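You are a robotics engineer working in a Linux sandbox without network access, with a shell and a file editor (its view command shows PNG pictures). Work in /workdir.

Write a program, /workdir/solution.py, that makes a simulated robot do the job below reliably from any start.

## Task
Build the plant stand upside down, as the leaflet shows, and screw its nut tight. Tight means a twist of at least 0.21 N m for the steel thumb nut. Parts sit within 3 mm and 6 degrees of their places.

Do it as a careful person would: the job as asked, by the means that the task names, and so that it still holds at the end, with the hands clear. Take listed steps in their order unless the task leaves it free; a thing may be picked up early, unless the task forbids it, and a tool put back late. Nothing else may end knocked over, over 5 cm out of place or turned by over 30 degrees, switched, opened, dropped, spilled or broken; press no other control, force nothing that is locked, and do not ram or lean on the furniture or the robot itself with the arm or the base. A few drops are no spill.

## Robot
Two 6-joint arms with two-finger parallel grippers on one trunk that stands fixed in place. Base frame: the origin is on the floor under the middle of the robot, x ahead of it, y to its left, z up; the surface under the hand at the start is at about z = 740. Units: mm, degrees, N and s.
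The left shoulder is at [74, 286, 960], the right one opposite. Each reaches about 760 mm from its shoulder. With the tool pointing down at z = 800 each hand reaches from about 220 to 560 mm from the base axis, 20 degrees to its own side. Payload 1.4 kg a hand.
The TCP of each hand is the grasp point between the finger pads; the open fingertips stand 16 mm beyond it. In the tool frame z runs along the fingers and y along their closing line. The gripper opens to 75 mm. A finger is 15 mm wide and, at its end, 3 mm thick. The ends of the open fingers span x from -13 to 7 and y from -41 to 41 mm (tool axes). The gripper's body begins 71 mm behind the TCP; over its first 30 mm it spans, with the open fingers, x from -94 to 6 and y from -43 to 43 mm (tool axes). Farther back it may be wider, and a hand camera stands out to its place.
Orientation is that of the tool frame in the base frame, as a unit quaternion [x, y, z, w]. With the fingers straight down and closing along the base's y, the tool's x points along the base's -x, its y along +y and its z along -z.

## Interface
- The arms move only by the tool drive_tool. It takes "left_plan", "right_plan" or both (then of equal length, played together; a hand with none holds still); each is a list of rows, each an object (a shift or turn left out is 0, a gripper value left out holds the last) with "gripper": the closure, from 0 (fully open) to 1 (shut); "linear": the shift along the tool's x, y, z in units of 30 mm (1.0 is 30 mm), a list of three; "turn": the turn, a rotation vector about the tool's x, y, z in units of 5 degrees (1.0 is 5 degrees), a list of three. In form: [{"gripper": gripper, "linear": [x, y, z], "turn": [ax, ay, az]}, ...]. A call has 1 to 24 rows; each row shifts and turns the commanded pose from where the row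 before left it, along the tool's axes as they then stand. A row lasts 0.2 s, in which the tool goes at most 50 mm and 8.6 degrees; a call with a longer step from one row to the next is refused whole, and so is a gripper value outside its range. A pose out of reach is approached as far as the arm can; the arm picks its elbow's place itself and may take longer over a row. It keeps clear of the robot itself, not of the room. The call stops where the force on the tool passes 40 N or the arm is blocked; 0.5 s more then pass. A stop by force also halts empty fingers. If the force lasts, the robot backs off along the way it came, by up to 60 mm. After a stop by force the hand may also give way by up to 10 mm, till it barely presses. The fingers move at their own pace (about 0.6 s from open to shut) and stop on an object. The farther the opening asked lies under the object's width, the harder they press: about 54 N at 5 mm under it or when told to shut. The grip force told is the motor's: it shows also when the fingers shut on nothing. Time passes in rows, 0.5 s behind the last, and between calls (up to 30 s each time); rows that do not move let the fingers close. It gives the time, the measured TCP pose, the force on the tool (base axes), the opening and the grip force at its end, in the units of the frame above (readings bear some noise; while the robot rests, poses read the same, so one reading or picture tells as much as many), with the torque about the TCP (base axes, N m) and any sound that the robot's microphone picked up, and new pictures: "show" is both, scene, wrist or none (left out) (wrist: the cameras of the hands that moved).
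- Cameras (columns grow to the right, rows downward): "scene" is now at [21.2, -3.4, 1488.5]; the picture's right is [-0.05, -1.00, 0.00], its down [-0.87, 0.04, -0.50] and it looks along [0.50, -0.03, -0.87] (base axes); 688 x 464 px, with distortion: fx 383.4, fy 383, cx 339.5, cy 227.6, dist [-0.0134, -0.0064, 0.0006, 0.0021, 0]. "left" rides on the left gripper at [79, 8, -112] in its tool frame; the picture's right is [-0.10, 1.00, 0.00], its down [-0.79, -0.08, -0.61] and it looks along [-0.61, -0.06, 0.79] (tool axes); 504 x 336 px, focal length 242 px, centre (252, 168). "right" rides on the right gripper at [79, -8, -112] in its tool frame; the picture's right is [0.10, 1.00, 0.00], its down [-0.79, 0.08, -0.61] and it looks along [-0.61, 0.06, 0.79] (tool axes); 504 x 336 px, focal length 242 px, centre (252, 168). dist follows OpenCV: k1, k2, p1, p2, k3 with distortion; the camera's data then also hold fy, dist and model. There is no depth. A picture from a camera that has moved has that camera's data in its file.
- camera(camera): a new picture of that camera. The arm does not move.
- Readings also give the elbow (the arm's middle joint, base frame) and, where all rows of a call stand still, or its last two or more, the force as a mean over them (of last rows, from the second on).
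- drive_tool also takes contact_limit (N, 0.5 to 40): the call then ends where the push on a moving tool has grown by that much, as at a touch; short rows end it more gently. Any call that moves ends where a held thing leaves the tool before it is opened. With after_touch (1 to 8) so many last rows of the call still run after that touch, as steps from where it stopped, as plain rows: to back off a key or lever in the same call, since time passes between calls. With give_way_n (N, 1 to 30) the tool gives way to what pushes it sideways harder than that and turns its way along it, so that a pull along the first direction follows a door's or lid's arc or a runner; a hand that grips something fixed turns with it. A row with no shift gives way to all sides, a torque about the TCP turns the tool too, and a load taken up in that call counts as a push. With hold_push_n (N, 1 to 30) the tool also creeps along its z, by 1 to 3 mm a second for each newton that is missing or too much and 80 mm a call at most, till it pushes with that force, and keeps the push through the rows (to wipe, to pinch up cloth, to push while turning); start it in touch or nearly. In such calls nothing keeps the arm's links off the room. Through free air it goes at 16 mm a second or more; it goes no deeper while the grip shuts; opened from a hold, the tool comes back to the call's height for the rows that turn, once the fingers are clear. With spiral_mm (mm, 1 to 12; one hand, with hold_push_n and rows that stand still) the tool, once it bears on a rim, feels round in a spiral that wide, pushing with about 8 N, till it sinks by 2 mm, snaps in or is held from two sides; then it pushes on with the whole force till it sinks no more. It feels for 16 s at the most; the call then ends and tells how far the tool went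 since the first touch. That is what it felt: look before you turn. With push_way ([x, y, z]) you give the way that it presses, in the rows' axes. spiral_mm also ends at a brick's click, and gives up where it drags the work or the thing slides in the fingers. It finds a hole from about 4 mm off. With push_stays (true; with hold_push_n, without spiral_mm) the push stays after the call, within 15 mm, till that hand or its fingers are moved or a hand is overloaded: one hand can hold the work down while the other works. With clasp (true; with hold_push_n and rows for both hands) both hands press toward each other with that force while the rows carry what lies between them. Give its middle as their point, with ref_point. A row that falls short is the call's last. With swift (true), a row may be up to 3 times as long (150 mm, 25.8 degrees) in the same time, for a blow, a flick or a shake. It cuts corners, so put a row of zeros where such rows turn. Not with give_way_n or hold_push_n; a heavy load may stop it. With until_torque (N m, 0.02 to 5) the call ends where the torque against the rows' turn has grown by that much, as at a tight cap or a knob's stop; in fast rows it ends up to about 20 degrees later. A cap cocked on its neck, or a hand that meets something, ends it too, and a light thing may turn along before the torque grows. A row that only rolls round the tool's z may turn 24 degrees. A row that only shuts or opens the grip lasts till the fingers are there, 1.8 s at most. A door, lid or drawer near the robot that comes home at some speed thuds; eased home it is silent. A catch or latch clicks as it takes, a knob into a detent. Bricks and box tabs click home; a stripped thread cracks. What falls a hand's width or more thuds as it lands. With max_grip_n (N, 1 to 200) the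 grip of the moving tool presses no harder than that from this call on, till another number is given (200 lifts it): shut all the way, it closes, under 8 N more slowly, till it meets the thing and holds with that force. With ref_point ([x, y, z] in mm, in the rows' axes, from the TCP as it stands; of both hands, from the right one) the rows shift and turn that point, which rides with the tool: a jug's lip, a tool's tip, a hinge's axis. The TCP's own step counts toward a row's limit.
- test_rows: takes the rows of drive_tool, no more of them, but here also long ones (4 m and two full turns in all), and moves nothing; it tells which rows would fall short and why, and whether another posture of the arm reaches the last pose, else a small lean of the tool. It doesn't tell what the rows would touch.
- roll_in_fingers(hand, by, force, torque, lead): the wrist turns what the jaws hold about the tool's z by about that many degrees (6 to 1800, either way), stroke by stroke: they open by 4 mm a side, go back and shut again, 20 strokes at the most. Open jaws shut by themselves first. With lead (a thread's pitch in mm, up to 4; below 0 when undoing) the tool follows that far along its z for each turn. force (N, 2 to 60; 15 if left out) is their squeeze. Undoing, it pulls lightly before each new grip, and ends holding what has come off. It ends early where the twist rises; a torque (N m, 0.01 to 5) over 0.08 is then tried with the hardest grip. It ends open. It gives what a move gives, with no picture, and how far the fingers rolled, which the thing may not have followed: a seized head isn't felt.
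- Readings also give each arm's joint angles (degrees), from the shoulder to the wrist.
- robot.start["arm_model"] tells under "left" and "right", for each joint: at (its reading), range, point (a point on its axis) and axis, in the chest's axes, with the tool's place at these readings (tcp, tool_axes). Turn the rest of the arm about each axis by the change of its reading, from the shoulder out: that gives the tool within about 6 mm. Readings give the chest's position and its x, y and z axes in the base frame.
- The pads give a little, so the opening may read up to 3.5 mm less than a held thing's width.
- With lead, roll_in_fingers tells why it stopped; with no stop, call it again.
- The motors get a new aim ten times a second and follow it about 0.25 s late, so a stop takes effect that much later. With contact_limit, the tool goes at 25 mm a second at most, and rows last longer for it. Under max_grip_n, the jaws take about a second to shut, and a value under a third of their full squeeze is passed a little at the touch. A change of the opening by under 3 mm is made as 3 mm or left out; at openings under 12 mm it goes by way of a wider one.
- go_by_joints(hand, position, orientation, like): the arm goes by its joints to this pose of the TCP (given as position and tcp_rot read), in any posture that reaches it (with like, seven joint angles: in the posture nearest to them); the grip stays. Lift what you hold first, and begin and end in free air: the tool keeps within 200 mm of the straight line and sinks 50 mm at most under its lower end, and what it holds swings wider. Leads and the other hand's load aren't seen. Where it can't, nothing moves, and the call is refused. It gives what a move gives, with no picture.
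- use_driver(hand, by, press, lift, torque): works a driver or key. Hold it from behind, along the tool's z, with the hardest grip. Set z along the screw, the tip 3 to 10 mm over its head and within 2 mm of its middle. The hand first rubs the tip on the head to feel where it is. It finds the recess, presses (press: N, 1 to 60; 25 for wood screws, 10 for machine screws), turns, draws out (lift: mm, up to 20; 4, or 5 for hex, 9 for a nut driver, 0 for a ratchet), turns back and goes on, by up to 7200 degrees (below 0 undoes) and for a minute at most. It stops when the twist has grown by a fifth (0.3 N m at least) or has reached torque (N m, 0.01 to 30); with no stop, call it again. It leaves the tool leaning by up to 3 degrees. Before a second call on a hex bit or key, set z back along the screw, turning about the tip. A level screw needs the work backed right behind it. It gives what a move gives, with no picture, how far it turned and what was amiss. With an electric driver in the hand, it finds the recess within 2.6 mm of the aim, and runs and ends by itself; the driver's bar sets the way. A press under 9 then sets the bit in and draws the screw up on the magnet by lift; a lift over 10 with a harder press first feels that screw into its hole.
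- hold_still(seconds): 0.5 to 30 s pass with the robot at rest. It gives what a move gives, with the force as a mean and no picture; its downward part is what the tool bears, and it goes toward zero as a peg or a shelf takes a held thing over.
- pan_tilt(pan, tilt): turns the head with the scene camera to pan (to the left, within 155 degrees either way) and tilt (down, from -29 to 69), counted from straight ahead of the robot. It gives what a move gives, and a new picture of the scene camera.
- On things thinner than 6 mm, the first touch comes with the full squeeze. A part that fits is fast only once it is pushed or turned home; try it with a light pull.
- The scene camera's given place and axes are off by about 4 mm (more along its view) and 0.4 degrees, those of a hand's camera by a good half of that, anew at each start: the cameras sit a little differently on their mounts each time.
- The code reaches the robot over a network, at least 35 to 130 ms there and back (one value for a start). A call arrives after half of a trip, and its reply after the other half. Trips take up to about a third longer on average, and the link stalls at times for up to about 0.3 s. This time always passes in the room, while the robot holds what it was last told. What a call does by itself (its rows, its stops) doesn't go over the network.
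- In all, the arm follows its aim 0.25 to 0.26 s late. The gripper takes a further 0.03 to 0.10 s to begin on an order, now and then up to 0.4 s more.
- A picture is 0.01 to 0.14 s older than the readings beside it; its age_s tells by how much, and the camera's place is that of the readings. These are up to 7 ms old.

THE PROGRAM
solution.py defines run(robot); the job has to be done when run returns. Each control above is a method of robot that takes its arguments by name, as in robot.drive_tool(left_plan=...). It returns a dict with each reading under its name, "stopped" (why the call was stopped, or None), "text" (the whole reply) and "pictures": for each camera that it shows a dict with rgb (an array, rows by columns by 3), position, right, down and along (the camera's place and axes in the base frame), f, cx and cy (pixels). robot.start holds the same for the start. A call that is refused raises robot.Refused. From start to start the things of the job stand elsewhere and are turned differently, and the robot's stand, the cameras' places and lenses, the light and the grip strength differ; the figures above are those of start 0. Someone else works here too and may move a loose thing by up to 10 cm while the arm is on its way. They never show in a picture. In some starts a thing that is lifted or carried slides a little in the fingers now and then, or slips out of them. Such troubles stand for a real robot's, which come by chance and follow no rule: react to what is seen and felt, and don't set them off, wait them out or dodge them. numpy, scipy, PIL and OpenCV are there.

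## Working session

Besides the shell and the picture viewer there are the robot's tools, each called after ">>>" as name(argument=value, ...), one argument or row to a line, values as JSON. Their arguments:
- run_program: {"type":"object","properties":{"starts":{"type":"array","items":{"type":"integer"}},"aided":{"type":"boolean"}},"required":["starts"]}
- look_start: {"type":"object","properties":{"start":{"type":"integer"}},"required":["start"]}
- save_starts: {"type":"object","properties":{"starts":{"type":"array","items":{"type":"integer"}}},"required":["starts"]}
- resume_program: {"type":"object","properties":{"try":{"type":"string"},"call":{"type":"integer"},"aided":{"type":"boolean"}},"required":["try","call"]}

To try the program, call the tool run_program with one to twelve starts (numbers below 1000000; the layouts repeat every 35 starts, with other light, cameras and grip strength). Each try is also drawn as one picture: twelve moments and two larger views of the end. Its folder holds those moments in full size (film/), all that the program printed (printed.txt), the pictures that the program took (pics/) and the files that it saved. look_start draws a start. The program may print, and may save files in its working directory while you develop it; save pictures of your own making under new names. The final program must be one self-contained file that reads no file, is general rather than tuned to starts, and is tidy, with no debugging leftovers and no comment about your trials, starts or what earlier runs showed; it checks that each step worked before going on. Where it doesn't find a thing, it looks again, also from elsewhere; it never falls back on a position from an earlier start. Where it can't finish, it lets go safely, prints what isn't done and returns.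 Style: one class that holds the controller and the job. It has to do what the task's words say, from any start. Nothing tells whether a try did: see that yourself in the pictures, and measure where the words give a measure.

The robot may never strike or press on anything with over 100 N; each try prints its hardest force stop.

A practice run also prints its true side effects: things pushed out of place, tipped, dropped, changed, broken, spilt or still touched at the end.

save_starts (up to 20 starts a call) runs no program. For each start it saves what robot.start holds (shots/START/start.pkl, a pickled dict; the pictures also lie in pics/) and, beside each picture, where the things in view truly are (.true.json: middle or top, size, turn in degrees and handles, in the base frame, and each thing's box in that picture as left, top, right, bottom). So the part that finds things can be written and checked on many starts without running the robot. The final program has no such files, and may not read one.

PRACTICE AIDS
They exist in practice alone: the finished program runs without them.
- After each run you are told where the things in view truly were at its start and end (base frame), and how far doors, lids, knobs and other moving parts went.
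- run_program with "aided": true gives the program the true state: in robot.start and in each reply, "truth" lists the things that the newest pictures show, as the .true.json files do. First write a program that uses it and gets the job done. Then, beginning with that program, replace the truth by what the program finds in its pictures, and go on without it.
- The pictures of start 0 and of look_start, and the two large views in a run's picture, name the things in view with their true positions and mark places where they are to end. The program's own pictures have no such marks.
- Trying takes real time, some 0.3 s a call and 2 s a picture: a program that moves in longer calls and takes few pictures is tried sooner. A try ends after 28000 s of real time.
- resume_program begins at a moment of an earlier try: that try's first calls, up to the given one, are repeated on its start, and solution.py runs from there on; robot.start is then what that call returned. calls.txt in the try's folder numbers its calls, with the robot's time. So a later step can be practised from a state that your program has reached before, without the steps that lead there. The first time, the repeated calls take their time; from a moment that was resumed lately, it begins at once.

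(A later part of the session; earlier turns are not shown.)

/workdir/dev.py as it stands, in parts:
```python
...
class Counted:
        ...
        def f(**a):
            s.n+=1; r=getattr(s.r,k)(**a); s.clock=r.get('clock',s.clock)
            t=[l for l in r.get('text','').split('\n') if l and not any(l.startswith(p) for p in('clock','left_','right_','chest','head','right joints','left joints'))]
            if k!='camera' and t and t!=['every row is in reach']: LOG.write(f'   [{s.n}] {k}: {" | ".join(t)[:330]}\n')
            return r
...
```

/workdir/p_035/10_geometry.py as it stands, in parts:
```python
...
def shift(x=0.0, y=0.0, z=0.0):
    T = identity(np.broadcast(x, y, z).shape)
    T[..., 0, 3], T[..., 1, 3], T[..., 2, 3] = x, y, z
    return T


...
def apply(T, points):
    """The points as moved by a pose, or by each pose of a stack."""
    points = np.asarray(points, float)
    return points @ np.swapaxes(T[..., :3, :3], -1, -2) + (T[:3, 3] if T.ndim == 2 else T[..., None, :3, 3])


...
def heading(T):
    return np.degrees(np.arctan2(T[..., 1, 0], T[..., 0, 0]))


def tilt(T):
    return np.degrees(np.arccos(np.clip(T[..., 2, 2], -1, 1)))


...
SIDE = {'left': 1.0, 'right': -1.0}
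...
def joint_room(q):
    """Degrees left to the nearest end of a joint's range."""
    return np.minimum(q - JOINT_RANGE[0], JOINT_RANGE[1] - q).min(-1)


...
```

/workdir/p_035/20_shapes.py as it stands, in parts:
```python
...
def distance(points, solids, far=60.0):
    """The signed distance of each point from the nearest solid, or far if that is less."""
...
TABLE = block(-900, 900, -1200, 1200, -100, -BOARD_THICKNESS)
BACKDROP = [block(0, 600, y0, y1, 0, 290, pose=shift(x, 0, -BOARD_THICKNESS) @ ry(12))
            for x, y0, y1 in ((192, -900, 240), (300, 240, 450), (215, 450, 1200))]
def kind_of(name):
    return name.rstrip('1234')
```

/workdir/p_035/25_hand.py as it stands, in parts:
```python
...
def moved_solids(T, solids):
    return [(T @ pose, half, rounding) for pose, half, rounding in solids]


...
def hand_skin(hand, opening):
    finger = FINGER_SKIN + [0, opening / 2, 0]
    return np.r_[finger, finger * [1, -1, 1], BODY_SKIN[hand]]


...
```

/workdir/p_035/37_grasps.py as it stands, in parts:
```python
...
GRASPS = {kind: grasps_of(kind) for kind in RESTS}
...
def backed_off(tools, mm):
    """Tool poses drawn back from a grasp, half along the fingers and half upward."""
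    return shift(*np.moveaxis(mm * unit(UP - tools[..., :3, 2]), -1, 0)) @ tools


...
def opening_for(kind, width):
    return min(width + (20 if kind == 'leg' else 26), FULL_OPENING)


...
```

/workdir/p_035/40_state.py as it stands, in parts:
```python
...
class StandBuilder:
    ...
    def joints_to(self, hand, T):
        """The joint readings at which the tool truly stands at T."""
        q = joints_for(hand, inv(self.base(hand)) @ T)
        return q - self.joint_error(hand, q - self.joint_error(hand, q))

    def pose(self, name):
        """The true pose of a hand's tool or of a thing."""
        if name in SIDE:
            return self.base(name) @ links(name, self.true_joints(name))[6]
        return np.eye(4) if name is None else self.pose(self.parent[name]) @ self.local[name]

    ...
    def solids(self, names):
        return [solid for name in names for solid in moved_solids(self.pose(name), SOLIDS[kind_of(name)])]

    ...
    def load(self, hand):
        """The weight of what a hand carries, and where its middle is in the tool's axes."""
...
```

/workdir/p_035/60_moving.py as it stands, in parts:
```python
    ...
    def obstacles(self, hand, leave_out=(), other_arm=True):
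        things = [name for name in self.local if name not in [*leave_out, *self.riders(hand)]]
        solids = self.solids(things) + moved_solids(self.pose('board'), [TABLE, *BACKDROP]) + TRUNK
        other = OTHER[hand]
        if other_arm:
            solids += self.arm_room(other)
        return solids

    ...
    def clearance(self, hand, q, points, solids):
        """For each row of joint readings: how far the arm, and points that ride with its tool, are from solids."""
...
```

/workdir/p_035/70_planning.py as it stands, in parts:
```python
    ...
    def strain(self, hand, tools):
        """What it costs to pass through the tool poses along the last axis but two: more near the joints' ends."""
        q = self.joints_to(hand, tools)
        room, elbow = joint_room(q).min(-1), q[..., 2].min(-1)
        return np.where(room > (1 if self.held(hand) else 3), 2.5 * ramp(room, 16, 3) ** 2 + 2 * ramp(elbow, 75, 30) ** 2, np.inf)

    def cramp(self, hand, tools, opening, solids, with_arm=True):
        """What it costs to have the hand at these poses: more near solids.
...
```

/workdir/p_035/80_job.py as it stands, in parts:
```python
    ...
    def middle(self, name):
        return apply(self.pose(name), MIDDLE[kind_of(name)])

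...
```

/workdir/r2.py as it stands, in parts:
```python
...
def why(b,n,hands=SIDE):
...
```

```bash
cd /workdir; cat r2.py; cat lib.py; cat t6.py; sed -n 1,200p p/35_colour.py
```

```text
from t6 import *
def why(b,n,hands=SIDE):
    T=b.pose(n); print(n,T[:3,3],heading(T))
    for h in hands:
        g,w,c=GRASPS[kind_of(n)]; at=T@g; picks=np.stack([backed_off(at,45),backed_off(at,20),at,shift(z=50)@at],1)
        st=b.strain(h,picks); ok=np.flatnonzero(np.isfinite(st)); out=[]
        for i in ok:
            cr=b.cramp(h,picks[i,:3],opening_for(kind_of(n),w[i]),b.obstacles(h,[],False)); q=b.joints_to(h,picks[i])
            out.append((round(float(c[i]+st[i]+cr),1),int(i),round(float(st[i]),1),round(float(cr),1),round(180-tilt(at[i])),round(body_room(h,q).min()),q[2].round()))
        print(h,len(ok)); [print('  ',o) for o in sorted(out,key=lambda o:(o[0],-o[5]))[:5]]
if __name__=='__main__':
  for i in (5,9,29):
    b=ideal(i); print(i,b.pose('board')[:3,3],heading(b.pose('board')))
    for n in PARTS[1:5]: step(b,n)
    why(b,'leg3',['right'])
import os,glob,pickle,sys,time,json
exec(''.join(open(f).read() for f in sorted(glob.glob('/workdir/p/[1-8]*.py'))))
from mont import mont,lab
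np.set_printoptions(precision=2,suppress=True,linewidth=170)
def draw(pic,outs,box_=None,k=2,gamma=.8):
    x0,y0,x1,y1=box_ or (0,0,*pic['rgb'].shape[1::-1])
    im=pic['rgb'][y0:y1,x0:x1,::-1].astype(np.float32)/255
    im=(np.clip(cv2.resize(im,None,fx=k,fy=k,interpolation=cv2.INTER_CUBIC),0,1)**gamma*255).astype(np.uint8).copy()
    for uv in outs:
        for u,v in uv: cv2.circle(im,(int((u-x0+.5)*k*16-8),int((v-y0+.5)*k*16-8)),10 if k<3 else 16,(255,0,255),-1,cv2.LINE_AA,4)
    return im
def start(i): return pickle.load(open(f'/workdir/shots/{i}/start.pkl','rb'))
def overlay(b,pic,box_=None,k=2,gamma=.8,text=''):
    v=inv(b.eye(pic['camera'])); im=draw(pic,[outline(pic,MESH[kind_of(n)],v@b.pose(n),b.screen(pic,[n]),3 if k>1.5 else 5)['pixels'] for n in b.local],box_,k,gamma)
    return lab(im,text)
class Fake:
    def __init__(s,st): s.start=st
def ideal(i):
    """A builder that knows layout i from the truth."""
    from g2 import true_world
    W=true_world(i); b=StandBuilder(Fake(start(i%35))); z=spread(.1,.1); b.covariance*=1e-4
    b.put('board',None,W['board'],z)
    for n,l in HOLDERS.items(): b.put(n,'board',l,z)
    for l in LEGS: b.put(l,'rack',IN_RACK[l],z)
    for n in('top','cleat','pillar','plate','nut'):
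        if n not in W: W[n]=W['board']@shift(0,350,0)
        T=W[n]
        if n=='pillar' and W.get('pillar_tilt',0)>45: T=T@shift(z=63.5)@rz(90)@ry(W['pillar_tilt'])@shift(z=-63.5); T=shift(z=(752 if apply(T,[0,0,63.5])[2]>768 else 740)-apply(T,SKIN[n])[:,2].min())@T
        b.put(n,'board',inv(W['board'])@T,z)
    return b
def describe(b,n,c):
    if c is None: return f'{n}:NONE'
    G=c[2]; return f"{n}:{c[0]:.1f}{c[1][0]},lean{180-tilt(G):.0f}"+(f',x{G[0,3]:.0f}' if n=='cleat' else '')
def load(run,n,st=None):
    """builder and picture at call n of a run"""
    d=glob.glob(f'/workdir/runs/{run}*')[0]; b=StandBuilder(Fake(start(0)))
    if isinstance(n,str): b.__dict__.update(pickle.load(open(f'{d}/st/{n}.pkl','rb'))[1]); return b
    s,p=pickle.load(open(f'{d}/pk/{n:03d}.pkl','rb')); b.__dict__.update(s); p.pop('robot',0); return b,p
from lib import *
def step(b,n):
    s=''; c,T=b.plan(n)
    if c>EASY[kind_of(n)]+5:
        R=b.choose_rest(n,min(c-2,10))
        if R is not None:
            s+=f'<{R[0,3]:.0f},{R[1,3]:.0f},{heading(R):.0f}>'; b.put(n,'board',inv(b.pose('board'))@R,spread(.1,.1)); c,T=b.plan(n)
    if T is not None:
        s+=f'[{T[0,3]:.0f},{T[1,3]:.0f},{wrap(heading(T)-heading(b.pose("top"))):.0f}]'; b.local['top']=inv(b.pose('board'))@T
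    c=b.choose(n,b.ways_in(n))
    s+=describe(b,n,c).replace('lean','').replace('leg','L')+' '
    p=SEATS[kind_of(n)][0]; b.put(n,p,b.free_seats(n)[c[4] if c else 0],spread(.1,.1)); b.fitted.append(n)
    return s
if __name__=='__main__':
  for i in ([int(a) for a in sys.argv[1:]] or range(35)):
    b=ideal(i); t=time.time(); s=f'{i:2d} '
    for n in PARTS[1:]: s+=step(b,n)
    k=b.choose_stroke(); s+=f'{k[0][0]}{len(k[1])*8},{k[2]}' if k else 'NOSTROKE'
    print(s,f'{time.time()-t:.0f}s',flush=True)
# ---------------------------------------------------------------- colours and resting poses

def colour_features(rgb):
    """Red over green, blue over green and brightness, as logarithms."""
    red, green, blue = np.moveaxis(np.log(np.float32(rgb) + 8), -1, 0)
    return np.stack([red - green, blue - green, green], -1)


def ramp(value, zero, one):
    return np.clip((value - zero) / (one - zero), 0, 1)


def sample(image, pixels):
    return image[np.round(pixels[..., 1]).astype(int), np.round(pixels[..., 0]).astype(int)]


def tint_map(kind, picture, board_colour, pixels_per_mm):
    """How well each pixel's colour, taken relative to the board's, suits a kind of part: 0 to 1."""
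    features = colour_features(cv2.GaussianBlur(picture['rgb'], (0, 0), 0.6))
    red, blue, light = np.moveaxis(features - board_colour, -1, 0)
    if kind in ('top', 'pillar'):
        return ramp(red - 0.12 * np.clip(-light, -0.5, 0), 0.33, 0.45) * ramp(light, -1.5, -0.9) * ramp(blue, -0.7, -0.5)
    if kind == 'leg':
        return ramp(red, 0.15, 0.27) * ramp(light, -0.2, -0.6)
    window = 2 * int(pixels_per_mm * {'cleat': 80, 'plate': 70, 'nut': 36}[kind]) + 1
    ground = colour_features(cv2.medianBlur(picture['rgb'], min(window, 151)))
    odd = ramp(np.linalg.norm((features - ground) * [1, 1, 0.22], axis=-1), 0.05, 0.13) * ramp(red, 0.03, 0.09)
    if kind == 'cleat':
        return odd * ramp(red, 0.42, 0.32) * ramp(light, -0.1, 0.3) * ramp(blue, -0.45, -0.3)
    if kind == 'plate':
        return odd * np.maximum(ramp(blue + 0.8 * red, 0.05, -0.1), 0.75 * ramp(light, 0.3, 0.55))
    return odd * ramp(red, 0.34, 0.26) * ramp(blue, -0.22, -0.12)


def cover(picture, solids):
    """A mask of the pixels that solids, given in the camera's axes, cover."""
    image = np.zeros(picture['rgb'].shape[:2], np.uint8)
    for solid in solids:
        points = corners(solid).reshape(-1, 3)
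        ahead, behind = points[points[:, 2] > 15, None], points[points[:, 2] <= 15]
        cuts = ahead + (behind - ahead) * (ahead[..., 2:] - 15) / (ahead - behind)[..., 2:]
        points = np.r_[ahead[:, 0], cuts.reshape(-1, 3)]
        if len(points) > 2:
            hull = cv2.convexHull(np.int32(np.clip(project(picture, points), -20000, 20000) * 16))
            cv2.fillConvexPoly(image, hull, 1, shift=4)
    return image


def overlap(mask, tint, free, reach):
    """Slides a silhouette by up to reach pixels to where it holds the most tint and has the least around it."""
    u, v, width, height = cv2.boundingRect(mask)
    if min(width, height) < 3:
        return 0, np.zeros(2)
    band = max(min(width, height) // 7, 2)
    inside = np.float32(np.pad(mask[v:v + height, u:u + width], band))
    around = cv2.dilate(inside, np.ones((2 * band + 1, 2 * band + 1))) - inside
    tint, free = (np.float32(np.pad(image, band + reach)[v:v + height + 2 * (band + reach),
                                                         u:u + width + 2 * (band + reach)]) for image in (tint, free))

    def mean(template):
        shown = cv2.matchTemplate(free, template, cv2.TM_CCORR)
        return cv2.matchTemplate(tint, template, cv2.TM_CCORR) / np.maximum(shown, 0.6 * template.sum())

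    score = mean(inside) - mean(around)
    row, column = np.unravel_index(score.argmax(), score.shape)
    return score[row, column], np.array([column, row]) - reach


def padded(picture, border):
    """A picture with a black border."""
    return {**picture, 'rgb': np.pad(picture['rgb'], ((border, border), (border, border), (0, 0))),
            'cx': picture['cx'] + border, 'cy': picture['cy'] + border}


def halved(picture):
    """A picture at half its size."""
    small = {key: picture[key] / 2 for key in ('f', 'fy', 'cx', 'cy') if key in picture}
    return {**small, 'rgb': cv2.resize(picture['rgb'], None, fx=0.5, fy=0.5, interpolation=cv2.INTER_AREA)}


# How each part can rest: its pose on a flat surface, and the turn after which its silhouette repeats.
RESTS = {
    'top': [(np.eye(4), 0)],
    'cleat': [(np.eye(4), 180), (shift(0, 9, 22) @ rx(90), 180)],
    'pillar': [(np.eye(4), 0), (shift(-70, 0, 18.6) @ ry(86.3), 360), (shift(z=127) @ rx(180), 0)],
    'leg': [(shift(-35, 45, 7) @ rx(90), 360), (shift(-35, -45, 7) @ rx(-90), 360)],
    'plate': [(np.eye(4), 0), (shift(z=12) @ rx(180), 0)],
    'nut': [(np.eye(4), 0), (shift(-8.5, 0, 14.85) @ ry(90), 180)],
}
# The turn about its own axis after which a part with a round silhouette looks the same again.
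SPIN = {'top': 180, 'pillar': 90}
MIDDLE = {kind: points.mean(0) for kind, points in SKIN.items()}


def supported(kind, local, eye):
    """The ways a part seen from eye at this pose on the board's plane may lie: on the board, beside it or across
    its edge. Each comes with the spread of its height and tilt."""
    middle = apply(local, MIDDLE[kind])
    axis = np.argmax(np.abs(middle[:2]) - [160, 400])
    outward = np.eye(3)[axis] * np.sign(middle[axis])
    edge, lower = outward * (160, 400)[axis], shift(z=-BOARD_THICKNESS)
    points = apply(local, SKIN[kind])
    foot = (points[points[:, 2] < BOARD_THICKNESS] - edge) @ outward
    lean = np.arcsin(BOARD_THICKNESS / max(foot.max(), 18))
    tipped = shift(*edge) @ motion(np.r_[0, 0, 0, np.cross(UP, outward) * lean]) @ shift(*-edge)
    ways = []
    for change in (np.eye(4), lower, tipped):
        now = apply(change, middle)
        sight = eye + (middle - eye) * (now[2] - eye[2]) / (middle[2] - eye[2])
        beyond, moved = (sight - edge) @ outward, foot + (sight - middle) @ outward
        if change is lower:
            possible = moved.min() > -7
        elif change is tipped:
            possible = beyond > -7 and moved.min() < 4
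        else:
            possible = beyond < 7
        if possible:
            ways.append((shift(*(sight - now)) @ change @ local, change is tipped))
    unsure = len(ways) > 1 or tilt(local) > 20
    return [(pose, 5 if unsure or leans else 0.3, np.degrees(lean) / 3 if leans else 3 if unsure else 0.25)
            for pose, leans in ways]
```

```bash
cd /workdir; cat p/60_moving.py; sed -n 1,70p p/25_hand.py
```

```text
    # ------------------------------------------------------------ moving

    def lead(self, hand, q, way, push=0.0):
        """The degrees by which an arm's aims must lead its joints: for their friction, the load and a downward push."""
        weight, middle = self.load(hand)
        point = self.local[self.held(hand)][:3, 3] if self.held(hand) else np.zeros(3)
        return (self.trim[hand] + way * (JOINT_DRAG + JOINT_PLAY) + bend(hand, q, middle, weight * UP)
                + bend(hand, q, point, -push * UP))

    def drive(self, hand, path, free=True, push=0.0, **limits):
        """Leads an arm through joint readings, a row each, pushing down by so many N. False if it did not get there.

        In free air, what the arm falls short by is added to later aims.
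        """
        aim, before, way, steps = self.aim[hand], self.wanted[hand], self.way[hand], []
        for q, force in zip(path, np.broadcast_to(push, len(path))):
            way = np.clip(way + (q - before) / 0.15, -1, 1)
            led = np.clip(q + self.lead(hand, q, way, force), JOINT_RANGE[0] + 0.3, JOINT_RANGE[1] - 0.3)
            steps += [(part, q, way) for part in between(aim, links(hand, led)[6], 48, 8.4)]
            aim, before = steps[-1][0], q
        if not all(self.send(hand, steps[first:first + 24], **limits) for first in range(0, len(steps), 24)):
            return False
        if free:
            short = self.wanted[hand] + self.way[hand] * JOINT_PLAY - self.joints[hand]
            self.trim[hand] = np.clip(self.trim[hand] + 0.35 * short, -1.5, 1.5)
        return True

    def rows(self, hand, aims):
        """The plan that takes a hand's commanded pose through these poses."""
        steps = [twist(inv(a) @ b) for a, b in zip([self.aim[hand], *aims], aims)]
        return {hand + '_plan': [{'linear': list(step[:3] / 30), 'turn': list(np.degrees(step[3:]) / 5),
                                  'gripper': self.closure[hand]} for step in steps]}

    def rows_in_reach(self, hand, aims):
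        """Through how many of these poses the robot would let an arm go."""
        fault = re.search(r'fall short: row (\d+)', self.robot.test_rows(**self.rows(hand, aims))['text'])
        return int(fault[1]) - 1 if fault else len(aims)

    def send(self, hand, steps, **limits):
        """Runs steps (aim, wanted joints, their way) as far as they are in reach. False if that is not all the way."""
        aims, wanted, ways = zip(*steps)
        count = self.rows_in_reach(hand, aims) if self.crowded(hand, np.array(wanted)) else len(aims)
        if not count:
            return False
        self.reply = self.robot.drive_tool(**self.rows(hand, aims[:count]), **limits)
        travel = np.abs(np.diff([self.wanted[hand], *wanted[:count]], axis=0)).sum(0)
        self.aim[hand], self.wanted[hand], self.way[hand] = steps[count - 1]
        self.read(hand, travel)
        if self.reply['stopped']:
            self.aim[hand], self.wanted[hand] = tool_reading(self.reply, hand), self.joints[hand]
        elif 'out of reach' in self.reply['text']:
            self.wanted[hand] = self.joints[hand]
            self.aim[hand] = links(hand, self.joints[hand] + self.lead(hand, self.joints[hand], 0))[6]
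        else:
            return count == len(aims)
        return False

    def crowded(self, hand, q):
        """Whether the robot might stop an arm on its way through these joint readings, short of itself."""
        points = np.r_[HAND_BALLS[:, :3], BODY_SKIN[hand][::8]]
        return self.clearance(hand, q, points, self.arm_room(OTHER[hand])).min() < 38

    def read(self, hand, travel):
        """Follows the play in an arm's joints, and lets its unexplained errors wander, as it has moved."""
        q = joints_for(hand, tool_reading(self.reply, hand))
        moved = q - self.joints[hand]
        self.slack[hand] = np.where(travel > 1.5, self.way[hand], np.clip(self.slack[hand] + moved / 0.13, -1, 1))
        self.joints[hand] = q
        for what, degrees in FADING.items():
            keep, at = np.exp(-(1.6 + np.linalg.norm(travel)) / degrees), self.slot[hand, what]
            self.errors[at] *= keep
            self.covariance[at, :] *= keep
            self.covariance[:, at] *= keep
            self.covariance[at, at] += (1 - keep ** 2) * ARM_ERRORS[what]

    def goal(self, hand):
        """Where the tool was last meant to be."""
        q = self.wanted[hand]
        return self.base(hand) @ links(hand, q + self.joint_error(hand, q))[6]

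    def follow(self, hand, poses, **limits):
        return self.drive(hand, self.joints_to(hand, np.asarray(poses)), **limits)

    def line(self, hand, T, mm=12, degrees=4, **limits):
        """Moves the tool straight to a pose, by at most so much a row."""
        return self.follow(hand, between(self.goal(hand), T, mm, degrees), **limits)

    def settle(self, hand, T, tolerance, point=(0, 0, 0), tries=4):
        """Nudges the tool till a point that rides with it is within a tolerance of where it is at T."""
        for _ in range(tries):
            miss = apply(T, point) - apply(self.pose(hand), point)
            if np.linalg.norm(miss * [1, 1, 0.6]) < tolerance and angle_of(inv(T) @ self.pose(hand)) < 0.8:
                return True
            if not self.line(hand, T):
                break
        return False

    def grip(self, hand, opening, **limits):
        """Opens or shuts the fingers where the hand is. Gives the opening that they reach."""
        self.closure[hand] = float(np.clip(1 - opening / FULL_OPENING, 0, 1))
        self.send(hand, [(self.aim[hand], self.wanted[hand], self.way[hand])] * 3, **limits)
        return self.opening(hand)

    # ------------------------------------------------------------ keeping clear

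    def obstacles(self, hand, leave_out=(), other_arm=True):
        things = [name for name in self.local if name not in [*leave_out, *self.riders(hand)]]
        solids = self.solids(things) + moved_solids(self.pose('board'), [TABLE, *BACKDROP]) + TRUNK
        other = OTHER[hand]
        if other_arm:
            solids += self.arm_room(other)
        return solids

    def arm_room(self, hand, tools=()):
        """The room that an arm takes up where it stands, and at tool poses that it is going to."""
        solids = self.arm_solids(hand) + moved_solids(self.pose(hand), finger_solids(self.opening(hand)))
        for T in tools:
            solids += self.arm_solids(hand, self.joints_to(hand, T)) + moved_solids(T, finger_solids(self.opening(hand)))
        return [(pose, half + 24, rounding + 24) for pose, half, rounding in solids]

    def make_room(self, hand, tools):
        """Parks the other hand if it is near tool poses that this one is going to."""
        points = np.r_[hand_skin(hand, FULL_OPENING), self.carried(hand)]
        if self.clearance(hand, self.joints_to(hand, np.array(tools)), points, self.arm_room(OTHER[hand])).min() < 14:
            self.park(OTHER[hand])

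    def carried(self, carrier):
        """Points all over a thing, or over what a hand holds, and over all that rides on it, in its axes."""
        points = [apply(inv(self.pose(carrier)) @ self.pose(name), SKIN[kind_of(name)])
                  for name in self.riders(carrier) if name not in SIDE]
        return np.concatenate(points + [np.zeros((0, 3))])

    def clearance(self, hand, q, points, solids):
        """For each row of joint readings: how far the arm, and points that ride with its tool, are from solids."""
        frames = self.base(hand) @ np.array(links(hand, q + self.joint_error(hand, q)))
        result = distance(apply(frames[6], points).reshape(-1, 3), solids, 40).reshape(len(q), len(points)).min(1)
        result = np.minimum(result, body_room(hand, q) - 3)
        balls = np.concatenate([apply(frames[link], centres) for link, _, centres in ARM_BALLS], 1)
        radii = np.concatenate([[radius] * len(centres) for _, radius, centres in ARM_BALLS])
        return np.minimum(result, (distance(balls.reshape(-1, 3), solids, 90).reshape(balls.shape[:2]) - radii).min(1))

    def doubt(self, hand):
        """How unsure the tool's place over the board is, in mm."""
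        slopes = self.relative_slopes(hand, self.slopes('board'))[:3]
        return np.sqrt(np.trace(slopes @ self.covariance @ slopes.T))

    def route(self, hand, goal, count, margin):
        """Joint readings from here to a goal, between which the arm and its load keep clear. None if none.

        The way leads over poses above its ends and so many random ones.
        """
        start, solids = self.wanted[hand], self.obstacles(hand)
        points = np.r_[hand_skin(hand, self.opening(hand)), self.carried(hand),
                       self.carried(hand)[::2] - 10 * self.pose(hand)[2, :3]]
        ends = np.array([start, goal])
        tools = self.base(hand) @ links(hand, ends + self.joint_error(hand, ends))[6]
        margin, at_ends = min(margin + 1.5 * self.doubt(hand), 38), self.clearance(hand, ends, points, solids)
        lifted = np.array([shift(z=up) @ T @ shift(z=-back) for T in tools
                           for up, back in ((50, 0), (110, 0), (190, 0), (30, 50), (90, 70), (170, 90))])
        share, width = self.rng.uniform(size=(count, 1)), self.rng.uniform(0.4, 1.6, (count, 1))
        scattered = start + (goal - start) * share + width * self.rng.normal([0, -18, 5, 0, 0, 0], [14, 14, 20, 22, 14, 14], (count, 6))
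        stops = np.r_[self.joints_to(hand, lifted), scattered]
        stops = stops[joint_room(stops) > 3]
        nodes = np.r_[ends, stops[self.clearance(hand, stops, points, solids) > margin]]
        length = np.linalg.norm((nodes[:, None] - nodes) * [8, 8, 6, 4, 3, 2], axis=2)

        def open_between(a, b):
            q = np.linspace(nodes[a], nodes[b], int(length[a, b] / 14) + 3)
            marks = apply(links(hand, q)[6], [(0, 0, 0), (80, 0, -110)])[:, None]
            away = np.linalg.norm(marks - apply(links(hand, ends)[6], [(0, 0, 0), (80, 0, -110)]), axis=3).max(2)
            needed = np.minimum(margin, (at_ends - 1.5 + 0.12 * away).min(1))
            return all((self.clearance(hand, q[part], points, solids) > needed[part]).all()
                       for part in (slice(2, None, 4), slice(None)))

        queue, before = [(0, 0, 0, 0)], {}
        for _ in range(6 * count):
            if not queue or 1 in before:
                break
            _, cost, node, origin = heapq.heappop(queue)
            if node not in before and (node == 0 or open_between(origin, node)):
                before[node] = origin
                for other in set(range(len(nodes))) - set(before):
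                    so_far = cost + length[node, other] + 40
                    heapq.heappush(queue, (so_far + 1.5 * length[other, 1], so_far, other, node))
        if 1 not in before:
            return None
        chain = [1]
        while chain[-1]:
            chain.append(before[chain[-1]])
        return nodes[chain[::-1]]

    def travel(self, hand, T):
        """Takes the tool to a pose through free air. False if there is no way or the arm was stopped."""
        for count, margin in ((60, 12), (200, 7)):
            route = self.route(hand, self.joints_to(hand, T), count, margin)
            if route is not None:
                break
        else:
            return False
        path = []
        for a, b in zip(route, route[1:]):
            tools = links(hand, np.linspace(a, b, 21))[6]
            steps = inv(tools[:-1]) @ tools[1:]
            rows = 20 * max(np.linalg.norm(steps[:, :3, 3], axis=1).max() / (34 if self.held(hand) else 44),
                            angle_of(steps).max() / 7.8)
            speed = np.r_[0.4, np.ones(max(int(np.ceil(rows - 0.95)), 0)), 0.4, 0.15]
            path += list(a + (b - a) * (np.cumsum(speed) / speed.sum())[:, None])
        return self.drive(hand, path)

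    def reach(self, hand, T):
        """Travels to a pose, if need be after parking the other hand."""
        return self.travel(hand, T) or (self.holding(hand) is not False and self.park(OTHER[hand]) and self.travel(hand, T))

    def park(self, hand):
        """Takes a hand up and aside, out of the scene camera's view of the board."""
        middle = self.pose('board')[:3, 3]
        bearing = np.clip(np.degrees(np.arctan2(middle[1], middle[0])), -50, 50) / 2 + 47 * SIDE[hand]
        T = shoulder(hand) @ rz(bearing) @ shift(270, 0, 50) @ DOWN
        return np.linalg.norm((self.pose(hand) - T)[:3, 3]) < 40 or self.travel(hand, T)

    def go_and_see(self, hand, targets, ranges, heights, cost, keep_off=()):
        """Takes a hand's camera to where it has a free view of points. False if it finds no such place."""
        for _ in range(4):
            T = self.viewpoint(hand, targets, ranges, heights, cost, keep_off)
            if T is None or self.travel(hand, T):
                return T is not None
            self.failed[hand].append(T)
        return False

    def viewpoint(self, hand, targets, ranges, heights, cost, keep_off):
        """The best tool pose for a view of points, at given ranges and heights in degrees. None if there is none."""
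        middle = targets.mean(0)
        bearing, height, reach, roll = grid(np.arange(0, 360, 15), heights, ranges, np.arange(-150, 151, 30))
        sights = shift(*middle) @ rz(bearing) @ ry(90 + height) @ shift(z=-reach)
        tools = sights @ rz(90 + roll) @ rx(-19) @ inv(MOUNT[hand])
        q = self.joints_to(hand, tools)
        costs = np.abs(q - self.wanted[hand]) @ [1, 1, 0.7, 0.5, 0.5, 0.4] / 100 + (reach - min(ranges)) / 60
        costs += ramp(joint_room(q), 18, 5) + cost(sights[:, :3, 2]) + np.abs(roll) / 300 + self.mistrust(hand, tools, 4)
        order = np.argsort(costs)
        order = order[joint_room(q[order]) > 5][:900]
        solids, points = self.obstacles(hand) + list(keep_off), hand_skin(hand, self.opening(hand))
        screen = np.concatenate([apply(self.pose(name), MESH[kind_of(name)]['faces']) for name in self.local]
                                + [faces_of([BEAM] + self.arm_solids(OTHER[hand])),
                                   apply(self.pose(OTHER[hand]),
                                         fingers_mesh(self.opening(OTHER[hand]), FINGER_BULK)['faces'])])
        best = (np.inf, None)
        for first in range(0, len(order), 30):
            some = order[first:first + 30]
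            if costs[some[0]] > best[0]:
                break
            for i in some[self.clearance(hand, q[some], points, solids) > min(18 + 1.5 * self.doubt(hand), 39)]:
                view = inv(tools[i] @ MOUNT[hand])
                covered = hidden(apply(view, targets), apply(view, screen), 30).mean()
                best = min(best, (costs[i] + 4 * covered, tools[i]), key=lambda item: item[0])
        return best[1]

# ---------------------------------------------------------------- the robot's body
# A finger's sections, from its tip to its root: z, the two ends in x, and the inner and outer face in y.

FINGER = np.array([(14.5, -5.3, 6.3, 0, 2.4), (1.6, -16.3, 6.3, -0.15, 4.6), (-13.4, -29.8, 6.3, 0.7, 7.5),
                   (-33.4, -47.9, 6.3, 2, 16.1), (-56.4, -86, 6.3, 3.4, 25.5)])
FINGER_BULK = np.array([(16, -11, 7, 0, 3.5), (1.6, -18, 7.3, 0, 5.6), (-13.4, -31, 7.5, 0, 8.7),
                        (-33.4, -50, 7.5, 0, 17.5), (-56.4, -90, 7.5, 0, 27), (-70, -90, 7.5, 0, 28)])
FULL_OPENING = 75.0
PALM = block(-94, 8, -50, 50, -100, -57)
MOTOR = post(33, -200, -100, -44)
STALK = block(-15, 85, -10, 10, -140, -122)
ARM_SOLIDS = [post(48, -110, 45), post(48, -45, 305), block(-98, 35, -42, 42, -35, 275, 35),
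              block(-94, 42, -38, 38, -35, 110, 30)]
ARM_BALLS = [(1, 50, [(0, 0, 130), (0, 0, 200), (0, 0, 264)]),
             (2, 48, [(-45, 0, 30), (-60, 0, 85), (-60, 0, 140), (-60, 0, 195), (-60, 0, 245)]),
             (3, 45, [(0, 0, 37), (0, 0, 74), (-61, 0, 71)])]
BEAM = block(-200, 155, -434.5, 434.5, 785, 870)
TRUNK = [BEAM, post(32, 870, 1500, -59)]
HAND_BALLS = np.array([(x, y * side, z, radius) for side in (1, -1) for x, y, z, radius in
                       ((-5, 33, -5, 27), (-9, 45, -57, 31), (-72, 45, -63, 32), (83, 5, -125, 26))]
                      + [(-44, 0, -131, 40), (-53, 0, -186, 40)])


def finger_mesh(opening, side, sections):
    return loft([rectangle(x0, x1, side * (opening / 2 + inner), side * (opening / 2 + outer), z)
                 for z, x0, x1, inner, outer in sections])


def fingers_mesh(opening, sections):
    return join(finger_mesh(opening, 1, sections), finger_mesh(opening, -1, sections))


def lens_solid(hand):
    return block(-14, 14, -14, 14, -24, 2, pose=MOUNT[hand])


def finger_solids(opening):
    return [block(root[1], root[2], *sorted((s * opening / 2, s * (opening / 2 + root[4]))), root[0], tip[0])
            for tip, root in zip(FINGER_BULK, FINGER_BULK[1:]) for s in (1, -1)]


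def moved_solids(T, solids):
    return [(T @ pose, half, rounding) for pose, half, rounding in solids]


def faces_of(solids):
    return np.concatenate([loft(corners(solid))['faces'] for solid in solids])


FINGER_SKIN = np.r_[rectangle(-11, 7, 0, 3.5, 16), skin(finger_mesh(0, 1, FINGER_BULK), 8)]
BODY_SKIN = {hand: skin({'faces': faces_of([PALM, MOTOR, STALK, lens_solid(hand)])}, 13) for hand in SIDE}


def hand_skin(hand, opening):
    finger = FINGER_SKIN + [0, opening / 2, 0]
    return np.r_[finger, finger * [1, -1, 1], BODY_SKIN[hand]]


def body_room(hand, q):
    """For each row of joint readings: how far the hand is from the robot's body, and the wrist from the first axis."""
    frames = links(hand, q)
    balls = apply(frames[6], HAND_BALLS[:, :3])
    fixed = distance(balls.reshape(-1, 3), [TRUNK[1], post(41, -110, 20, pose=shoulder(hand))], 90)
    fixed = np.minimum(fixed, distance(balls.reshape(-1, 3), [BEAM], 90) + 7).reshape(balls.shape[:2])
    on_arm = apply(inv(frames[1]) @ frames[6], HAND_BALLS[:, :3])
    upper_arm = np.linalg.norm(on_arm - np.clip(on_arm[..., 2:], 0, 264) * UP, axis=2) - 38
    wrist_out = ((frames[4] - frames[0])[:, :3, 3] * frames[0][:, :3, 0]).sum(1)
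    return np.minimum((np.minimum(fixed, upper_arm) - HAND_BALLS[:, 3]).min(1), wrist_out - 50)
```

```bash
cd /workdir; export OMP_NUM_THREADS=1 OPENBLAS_NUM_THREADS=1; ls runs/035_start108/pk | tail -5; ls runs/035_start117/pk | tail -3; cat > w1.py <<'E'
from r2 import *
for run,n in (('035_start117',118),('035_start108',93)):
    ks=sorted(int(f[:-4]) for f in os.listdir(f'runs/{run}/pk')); n=min(k for k in ks if k>=n)
    b,p=load(run,n); b.failed={h:[] for h in SIDE}
    print(run,n,b.fitted,{k:b.middle(k).round() for k in ('top','pillar','plate','nut')},b.pose('board')[:3,3],heading(b.pose('board')),b.missed)
    print(b.pose('pillar'))
    why(b,'pillar')
    for h in SIDE:
        g,w,c=GRASPS['pillar']; T=b.pose('pillar'); at=T@g
        picks=np.stack([backed_off(at,45),backed_off(at,20),at,shift(z=50)@at],1)
        st=b.strain(h,picks)
        ok=[(round(float(c[i]+st[i]),1),round(180-tilt(at[i])),round(g[i][2,3]),round(180-tilt(g[i]))) for i in np.flatnonzero(np.isfinite(st)) if b.cramp(h,picks[i,:3],opening_for('pillar',w[i]),b.obstacles(h,['pillar'],False)+b.solids(['pillar']))<np.inf]
        print(h,sorted(ok))
E
python w1.py
```

```text
129.pkl
131.pkl
133.pkl
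135.pkl
137.pkl
164.pkl
166.pkl
168.pkl
035_start117 118 ['cleat'] {'top': array([399.,  21., 761.]), 'pillar': array([587., 196., 775.]), 'plate': array([632., 197., 756.]), 'nut': array([504., 422., 761.])} [486.14  33.39 752.13] -0.15967361549174564 set()
[[ -0.     1.    -0.05 590.31]
 [ -0.06  -0.05  -1.   265.81]
 [ -1.     0.     0.06 771.  ]
 [  0.     0.     0.     1.  ]]
pillar [590.31 265.81 771.  ] -90.04724827389009
left 64
   (inf, 44, 0.9, inf, 57, 50, array([ 33.,  79.,  45.,  45., 148., -46.]))
   (inf, 45, 0.3, inf, 55, 50, array([ 32.,  71.,  59.,  32., 144., -52.]))
   (inf, 46, 0.0, inf, 52, 50, array([ 32.,  66.,  69.,  22., 140., -56.]))
   (inf, 47, 0.0, inf, 50, 50, array([ 31.,  62.,  77.,  14., 135., -60.]))
   (inf, 48, 0.0, inf, 48, 50, array([ 30.,  58.,  83.,   7., 130., -63.]))
right 36
   (inf, 40, 2.9, inf, 69, 50, array([ 30.,  91.,  38., -13.,  53., 112.]))
   (inf, 41, 2.2, inf, 66, 50, array([ 31.,  87.,  45., -13.,  59., 111.]))
   (inf, 42, 1.8, inf, 63, 50, array([ 32.,  83.,  50., -12.,  64., 111.]))
   (inf, 43, 1.6, inf, 60, 50, array([ 33.,  80.,  53., -10.,  70., 111.]))
   (inf, 44, 1.6, inf, 57, 50, array([ 35.,  78.,  55.,  -8.,  75., 111.]))
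left []
right []
035_start108 93 ['cleat'] {'top': array([310., -11., 761.]), 'pillar': array([578., 440., 764.]), 'plate': array([523.,  21., 755.]), 'nut': array([269., 342., 760.])} [384.61  -3.7  751.5 ] 3.4755797743172265 set()
[[  0.31  -0.06   0.95 512.45]
 [  0.95   0.02  -0.31 462.2 ]
 [  0.     1.     0.06 759.43]
 [  0.     0.     0.     1.  ]]
pillar [512.45 462.2  759.43] 71.64745688763975
left 37
   (5.2, 501, 0.0, 0.0, 43, 50, array([-24.,  44., 104.,  -3.,  65., -35.]))
   (5.3, 500, 0.0, 0.3, 33, 50, array([-22.,  46.,  94.,  13.,  72., -36.]))
   (inf, 24, 2.0, inf, 90, 50, array([  6.,  92.,  57., -59., 169., -86.]))
   (inf, 25, 0.6, inf, 90, 50, array([  6.,  90.,  64., -65., 164., -87.]))
   (inf, 26, 0.0, inf, 91, 50, array([  6.,  88.,  71., -70., 159., -88.]))
right 0
left [(5.0, 33, 14, 120), (5.2, 43, 14, 130)]
right []
```

```bash
cd /workdir; export OMP_NUM_THREADS=1 OPENBLAS_NUM_THREADS=1; ls runs/035_start117/ov | head -60 | tr '\n' ' '; python ov.py 035_start117 2 1.2 118 120 ; ./lg.sh 035_start117 q | tail -20 | cut -c1-200; sed -n 1,203p p/20_shapes.py | grep -n -i -A22 "def pillar" | head -60
```

```text
000.jpg 003.jpg 005.jpg 007.jpg 009.jpg 012.jpg 014.jpg 016.jpg 018.jpg 019.jpg 020.jpg 022.jpg 024.jpg 027.jpg 029.jpg 031.jpg 033.jpg 035.jpg 037.jpg 039.jpg 041.jpg 043.jpg 045.jpg 047.jpg 049.jpg 052.jpg 054.jpg 066.jpg 069.jpg 071.jpg 076.jpg 078.jpg 083.jpg 086.jpg 087.jpg 108.jpg 109.jpg 114.jpg 116.jpg 118.jpg 120.jpg 122.jpg 124.jpg 126.jpg 128.jpg 130.jpg 132.jpg 134.jpg 136.jpg 138.jpg 140.jpg 142.jpg 144.jpg 146.jpg 148.jpg 150.jpg 152.jpg 154.jpg 156.jpg 158.jpg [146 324s] find pillar True [590.2 265.9 770.9] yaw -94 tilt 86 pillar:0.83/291/0
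[148 331s] find pillar True [589.9 265.7 771.6] yaw -91 tilt 86 pillar:0.82/442/0
[148 331s] locate pillar True
[150 344s] find pillar True [589.9 265.4 771.9] yaw -90 tilt 86 pillar:0.86/338/0
[152 351s] find pillar True [590.4 266.  771.1] yaw -91 tilt 87 pillar:0.82/387/0
[152 351s] locate pillar True
[154 364s] find pillar True [590.  265.4 772. ] yaw -93 tilt 86 pillar:0.87/303/0
[156 370s] find pillar True [590.5 266.  771. ] yaw -90 tilt 86 pillar:0.82/387/0
[156 370s] locate pillar True
[158 383s] find pillar True [590.4 265.8 771.2] yaw -90 tilt 86 pillar:0.86/329/0
[160 388s] find pillar True [589.6 266.5 771.9] yaw -91 tilt 87 pillar:0.83/361/0
[160 388s] locate pillar True
[162 401s] find pillar True [589.9 265.6 771.8] yaw -92 tilt 86 pillar:0.87/356/0
[164 406s] find pillar True [589.6 266.5 771.9] yaw -92 tilt 87 pillar:0.82/360/0
[164 406s] locate pillar True
[166 421s] find pillar True [590.4 265.9 771.3] yaw -90 tilt 86 pillar:0.86/346/0
[168 427s] find pillar True [589.7 266.4 771.8] yaw -92 tilt 87 pillar:0.82/361/0
[168 427s] locate pillar True
[168 427s] STOPPED the pillar does not go into its place
[169 440s] END ['cleat']
121:def pillar_mesh():
122-    def around(points, z):
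123-        return np.concatenate([apply(rz(90 * k), [(x, y, z) for x, y in points]) for k in range(4)])
124-
125-    side = [(24.05, -12), (24.05, -3.8), (13.85, -6.9), (13.85, 6.9), (24.05, 3.8), (24.05, 12)]
126-    head = loft([around([side[0], side[-1]], z) for z in (81, 127)])
127-    below = head['edges'][:, :, 2].min(1) < 126
128-    head['edges'], head['normals'] = head['edges'][below], head['normals'][below]
129-    slot = rim([(24, -3.8, 127), (24, -3.8, 87), (24, 3.8, 87), (24, 3.8, 127)], (1, 0, 0), closed=False)
130-    tenon = loft([square(10.5, -0.3), square(12, 2.8), square(12, 15.7)])
131-    shaft = lathe([(19.9, 15.7), (19.9, 21.7), (14, 26.6), (13.4, 33), (14.4, 40), (17.7, 52), (19.3, 64), (15.3, 73),
132-                   (15.4, 81)])
133-    return join(head, rim(around(side, 127), UP), *[placed(rz(90 * k), slot) for k in range(4)],
134-                rim(ring(4.3, 127), UP), rim(ring(4.3, -0.3), -UP), tenon, shaft)
135-
136-
137-def leg_mesh():
138-    body = loft([[(a, -6.8, b), (a, 6.8, b), (c, 6.8, d), (c, -6.8, d)] for (a, b), (c, d) in zip(LEG_LOWER, LEG_UPPER)])
139-    dovetail = loft([[(0, -neck, z), (0, neck, z), (-length, wide, z), (-length, -wide, z)]
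140-                     for z, neck, wide, length in ((-0.2, 2, 5.4, 9.9), (2.8, 3.5, 6.8, 10.95), (39.5, 3.5, 6.8, 10.95))])
141-    return join(body, dovetail)
142-
143-
```

View /workdir/v/m.png

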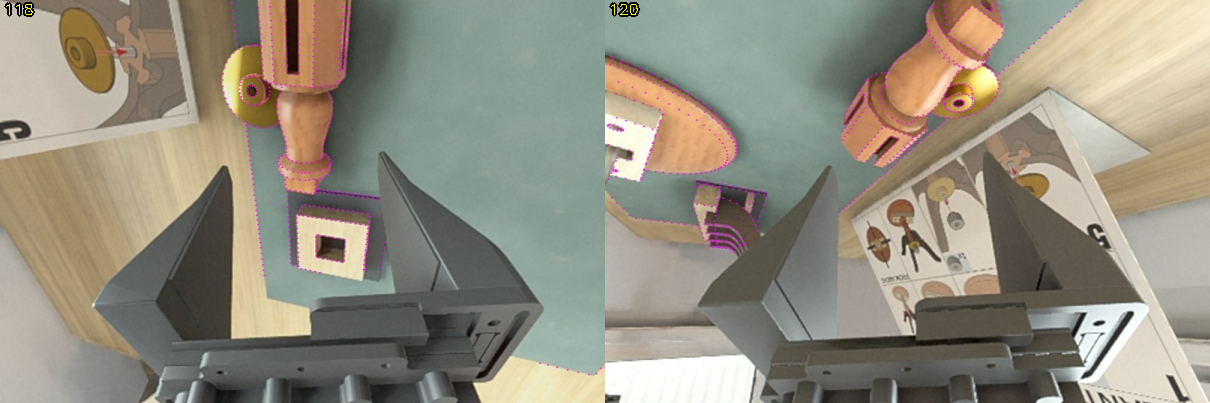

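```bash
cd /workdir; export OMP_NUM_THREADS=1 OPENBLAS_NUM_THREADS=1; cat > w1.py <<'E'
from r2 import *
def table(b,name='pillar'):
    for h in SIDE:
        g,w,c=GRASPS[kind_of(name)]; T=b.pose(name); at=T@g
        picks=np.stack([backed_off(at,45),backed_off(at,20),at,shift(z=50)@at],1)
        st=b.strain(h,picks)
        for i in np.flatnonzero((np.abs(at[:,2,1])<.3)&(at[:,2,2]<-.4)&np.isfinite(st)):
            op=opening_for(kind_of(name),w[i]); P=apply(picks[i,:3],hand_skin(h,op)).reshape(-1,3)
            d={n:round(float(distance(P,b.solids([n]),20).min()),1) for n in b.local}
            d['table']=round(float(distance(P,moved_solids(b.pose('board'),[TABLE]),20).min()),1);d['back']=round(float(distance(P,moved_solids(b.pose('board'),BACKDROP),20).min()),1)
            q=b.joints_to(h,picks[i])
            cl=b.clearance(h,q,np.zeros((1,3))+[0,0,-100],b.obstacles(h,[name],False)).min()
            print(h,i,'z',round(g[i][2,3]),'lean',round(180-tilt(g[i])),'tilt',round(180-tilt(at[i])),'st %.1f'%st[i],'room %.0f'%joint_room(q).min(),'arm %.0f'%cl,{k:v for k,v in d.items() if v<6},b.cramp(h,picks[i,:3],op,b.obstacles(h,[],False)))
if __name__=='__main__':
  for run,n in (('035_start117',118),('035_start108',93)):
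    ks=sorted(int(f[:-4]) for f in os.listdir(f'runs/{run}/pk')); n=min(k for k in ks if k>=n)
    b,p=load(run,n); b.failed={h:[] for h in SIDE}
    print(run); table(b)
E
python w1.py; grep -n -A14 "^SOLIDS" p/20_shapes.py | cut -c1-170; grep -n "BACKDROP\|^TABLE" p/*.py | cut -c1-200
```

```text
035_start117
035_start108
left 202 z 97 lean 110 tilt 23 st 1.1 room 17 arm -39 {'back': -30.4} inf
left 354 z 59 lean 100 tilt 13 st 1.7 room 12 arm -42 {'back': -27.6} inf
left 355 z 59 lean 110 tilt 23 st 0.1 room 38 arm -25 {'back': -26.5} inf
left 356 z 58 lean 120 tilt 33 st 0.0 room 54 arm 6 {'back': -24.5} inf
left 357 z 58 lean 130 tilt 43 st 0.0 room 64 arm 36 {'back': -15.0} inf
left 497 z 16 lean 90 tilt 3 st 1.5 room 13 arm -47 {'back': -28.1} inf
left 498 z 15 lean 100 tilt 13 st 0.2 room 36 arm -17 {'back': -24.2} inf
left 499 z 15 lean 110 tilt 23 st 0.0 room 52 arm 15 {'back': -8.4} inf
left 500 z 14 lean 120 tilt 33 st 0.0 room 67 arm 40 {'table': 5.6} 0.3442615979889327
left 501 z 14 lean 130 tilt 43 st 0.0 room 62 arm 40 {'table': 5.5} 0.0
176:SOLIDS = {
177-    'top': [post(86.7, 0, 16), post(3.8, 16, ROD_TIP), post(3.8, 16, 29, 48), post(3.8, 16, 29, -48)],
178-    'cleat': [block(-65, 65, -22, 22, 0, 18)],
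179-    'pillar': [block(-12, 12, -12, 12, 0, 16), post(19.9, 16, 24), post(14.5, 24, 45), post(18, 45, 81),
180-               block(-24, 24, -24, 24, 81, 127, 20)],
181-    'leg': leg_solids(),
182-    'plate': [post(30, 0, 2.9), post(10.45, 2.9, 12)],
183-    'nut': [post(9.1, 0, 4.4), post(14.8, 4.4, 17.1)],
184-    'board': [block(-160, 160, -400, 400, -BOARD_THICKNESS, 0)],
185-    'rack': [block(-43, 43, -117, 117, 0, 3.7), block(-39, -14.8, -114, 114, 0, 32),
186-             block(18.9, 27.5, -114, 114, 0, 21.4)],
187-    'socket': [block(-45, 45, -45, 45, 0, 4), block(-30, 30, -30, 30, 0, 22)],
188-}
189-SKIN = {kind: skin(mesh, 8) for kind, mesh in MESH.items()}
190-WEIGHT = {'top': 2.8, 'cleat': 0.6, 'pillar': 0.8, 'leg': 0.3, 'plate': 0.9, 'nut': 0.85}
p/20_shapes.py:195:TABLE = block(-900, 900, -1200, 1200, -100, -BOARD_THICKNESS)
p/20_shapes.py:196:BACKDROP = [block(0, 600, y0, y1, 0, 290, pose=shift(x, 0, -BOARD_THICKNESS) @ ry(12))
p/50_seeing.py:211:        on_table = (distance(places, BACKDROP) > 0) & (np.abs(places[:, :2]) < [320, 680]).all(1)
p/50_seeing.py:224:        found = [item for item in found if item[0] > 0.2 and distance(apply(item[1], SKIN[kind]), BACKDROP).min() > -20]
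p/60_moving.py:108:        solids = self.solids(things) + moved_solids(self.pose('board'), [TABLE, *BACKDROP]) + TRUNK
```

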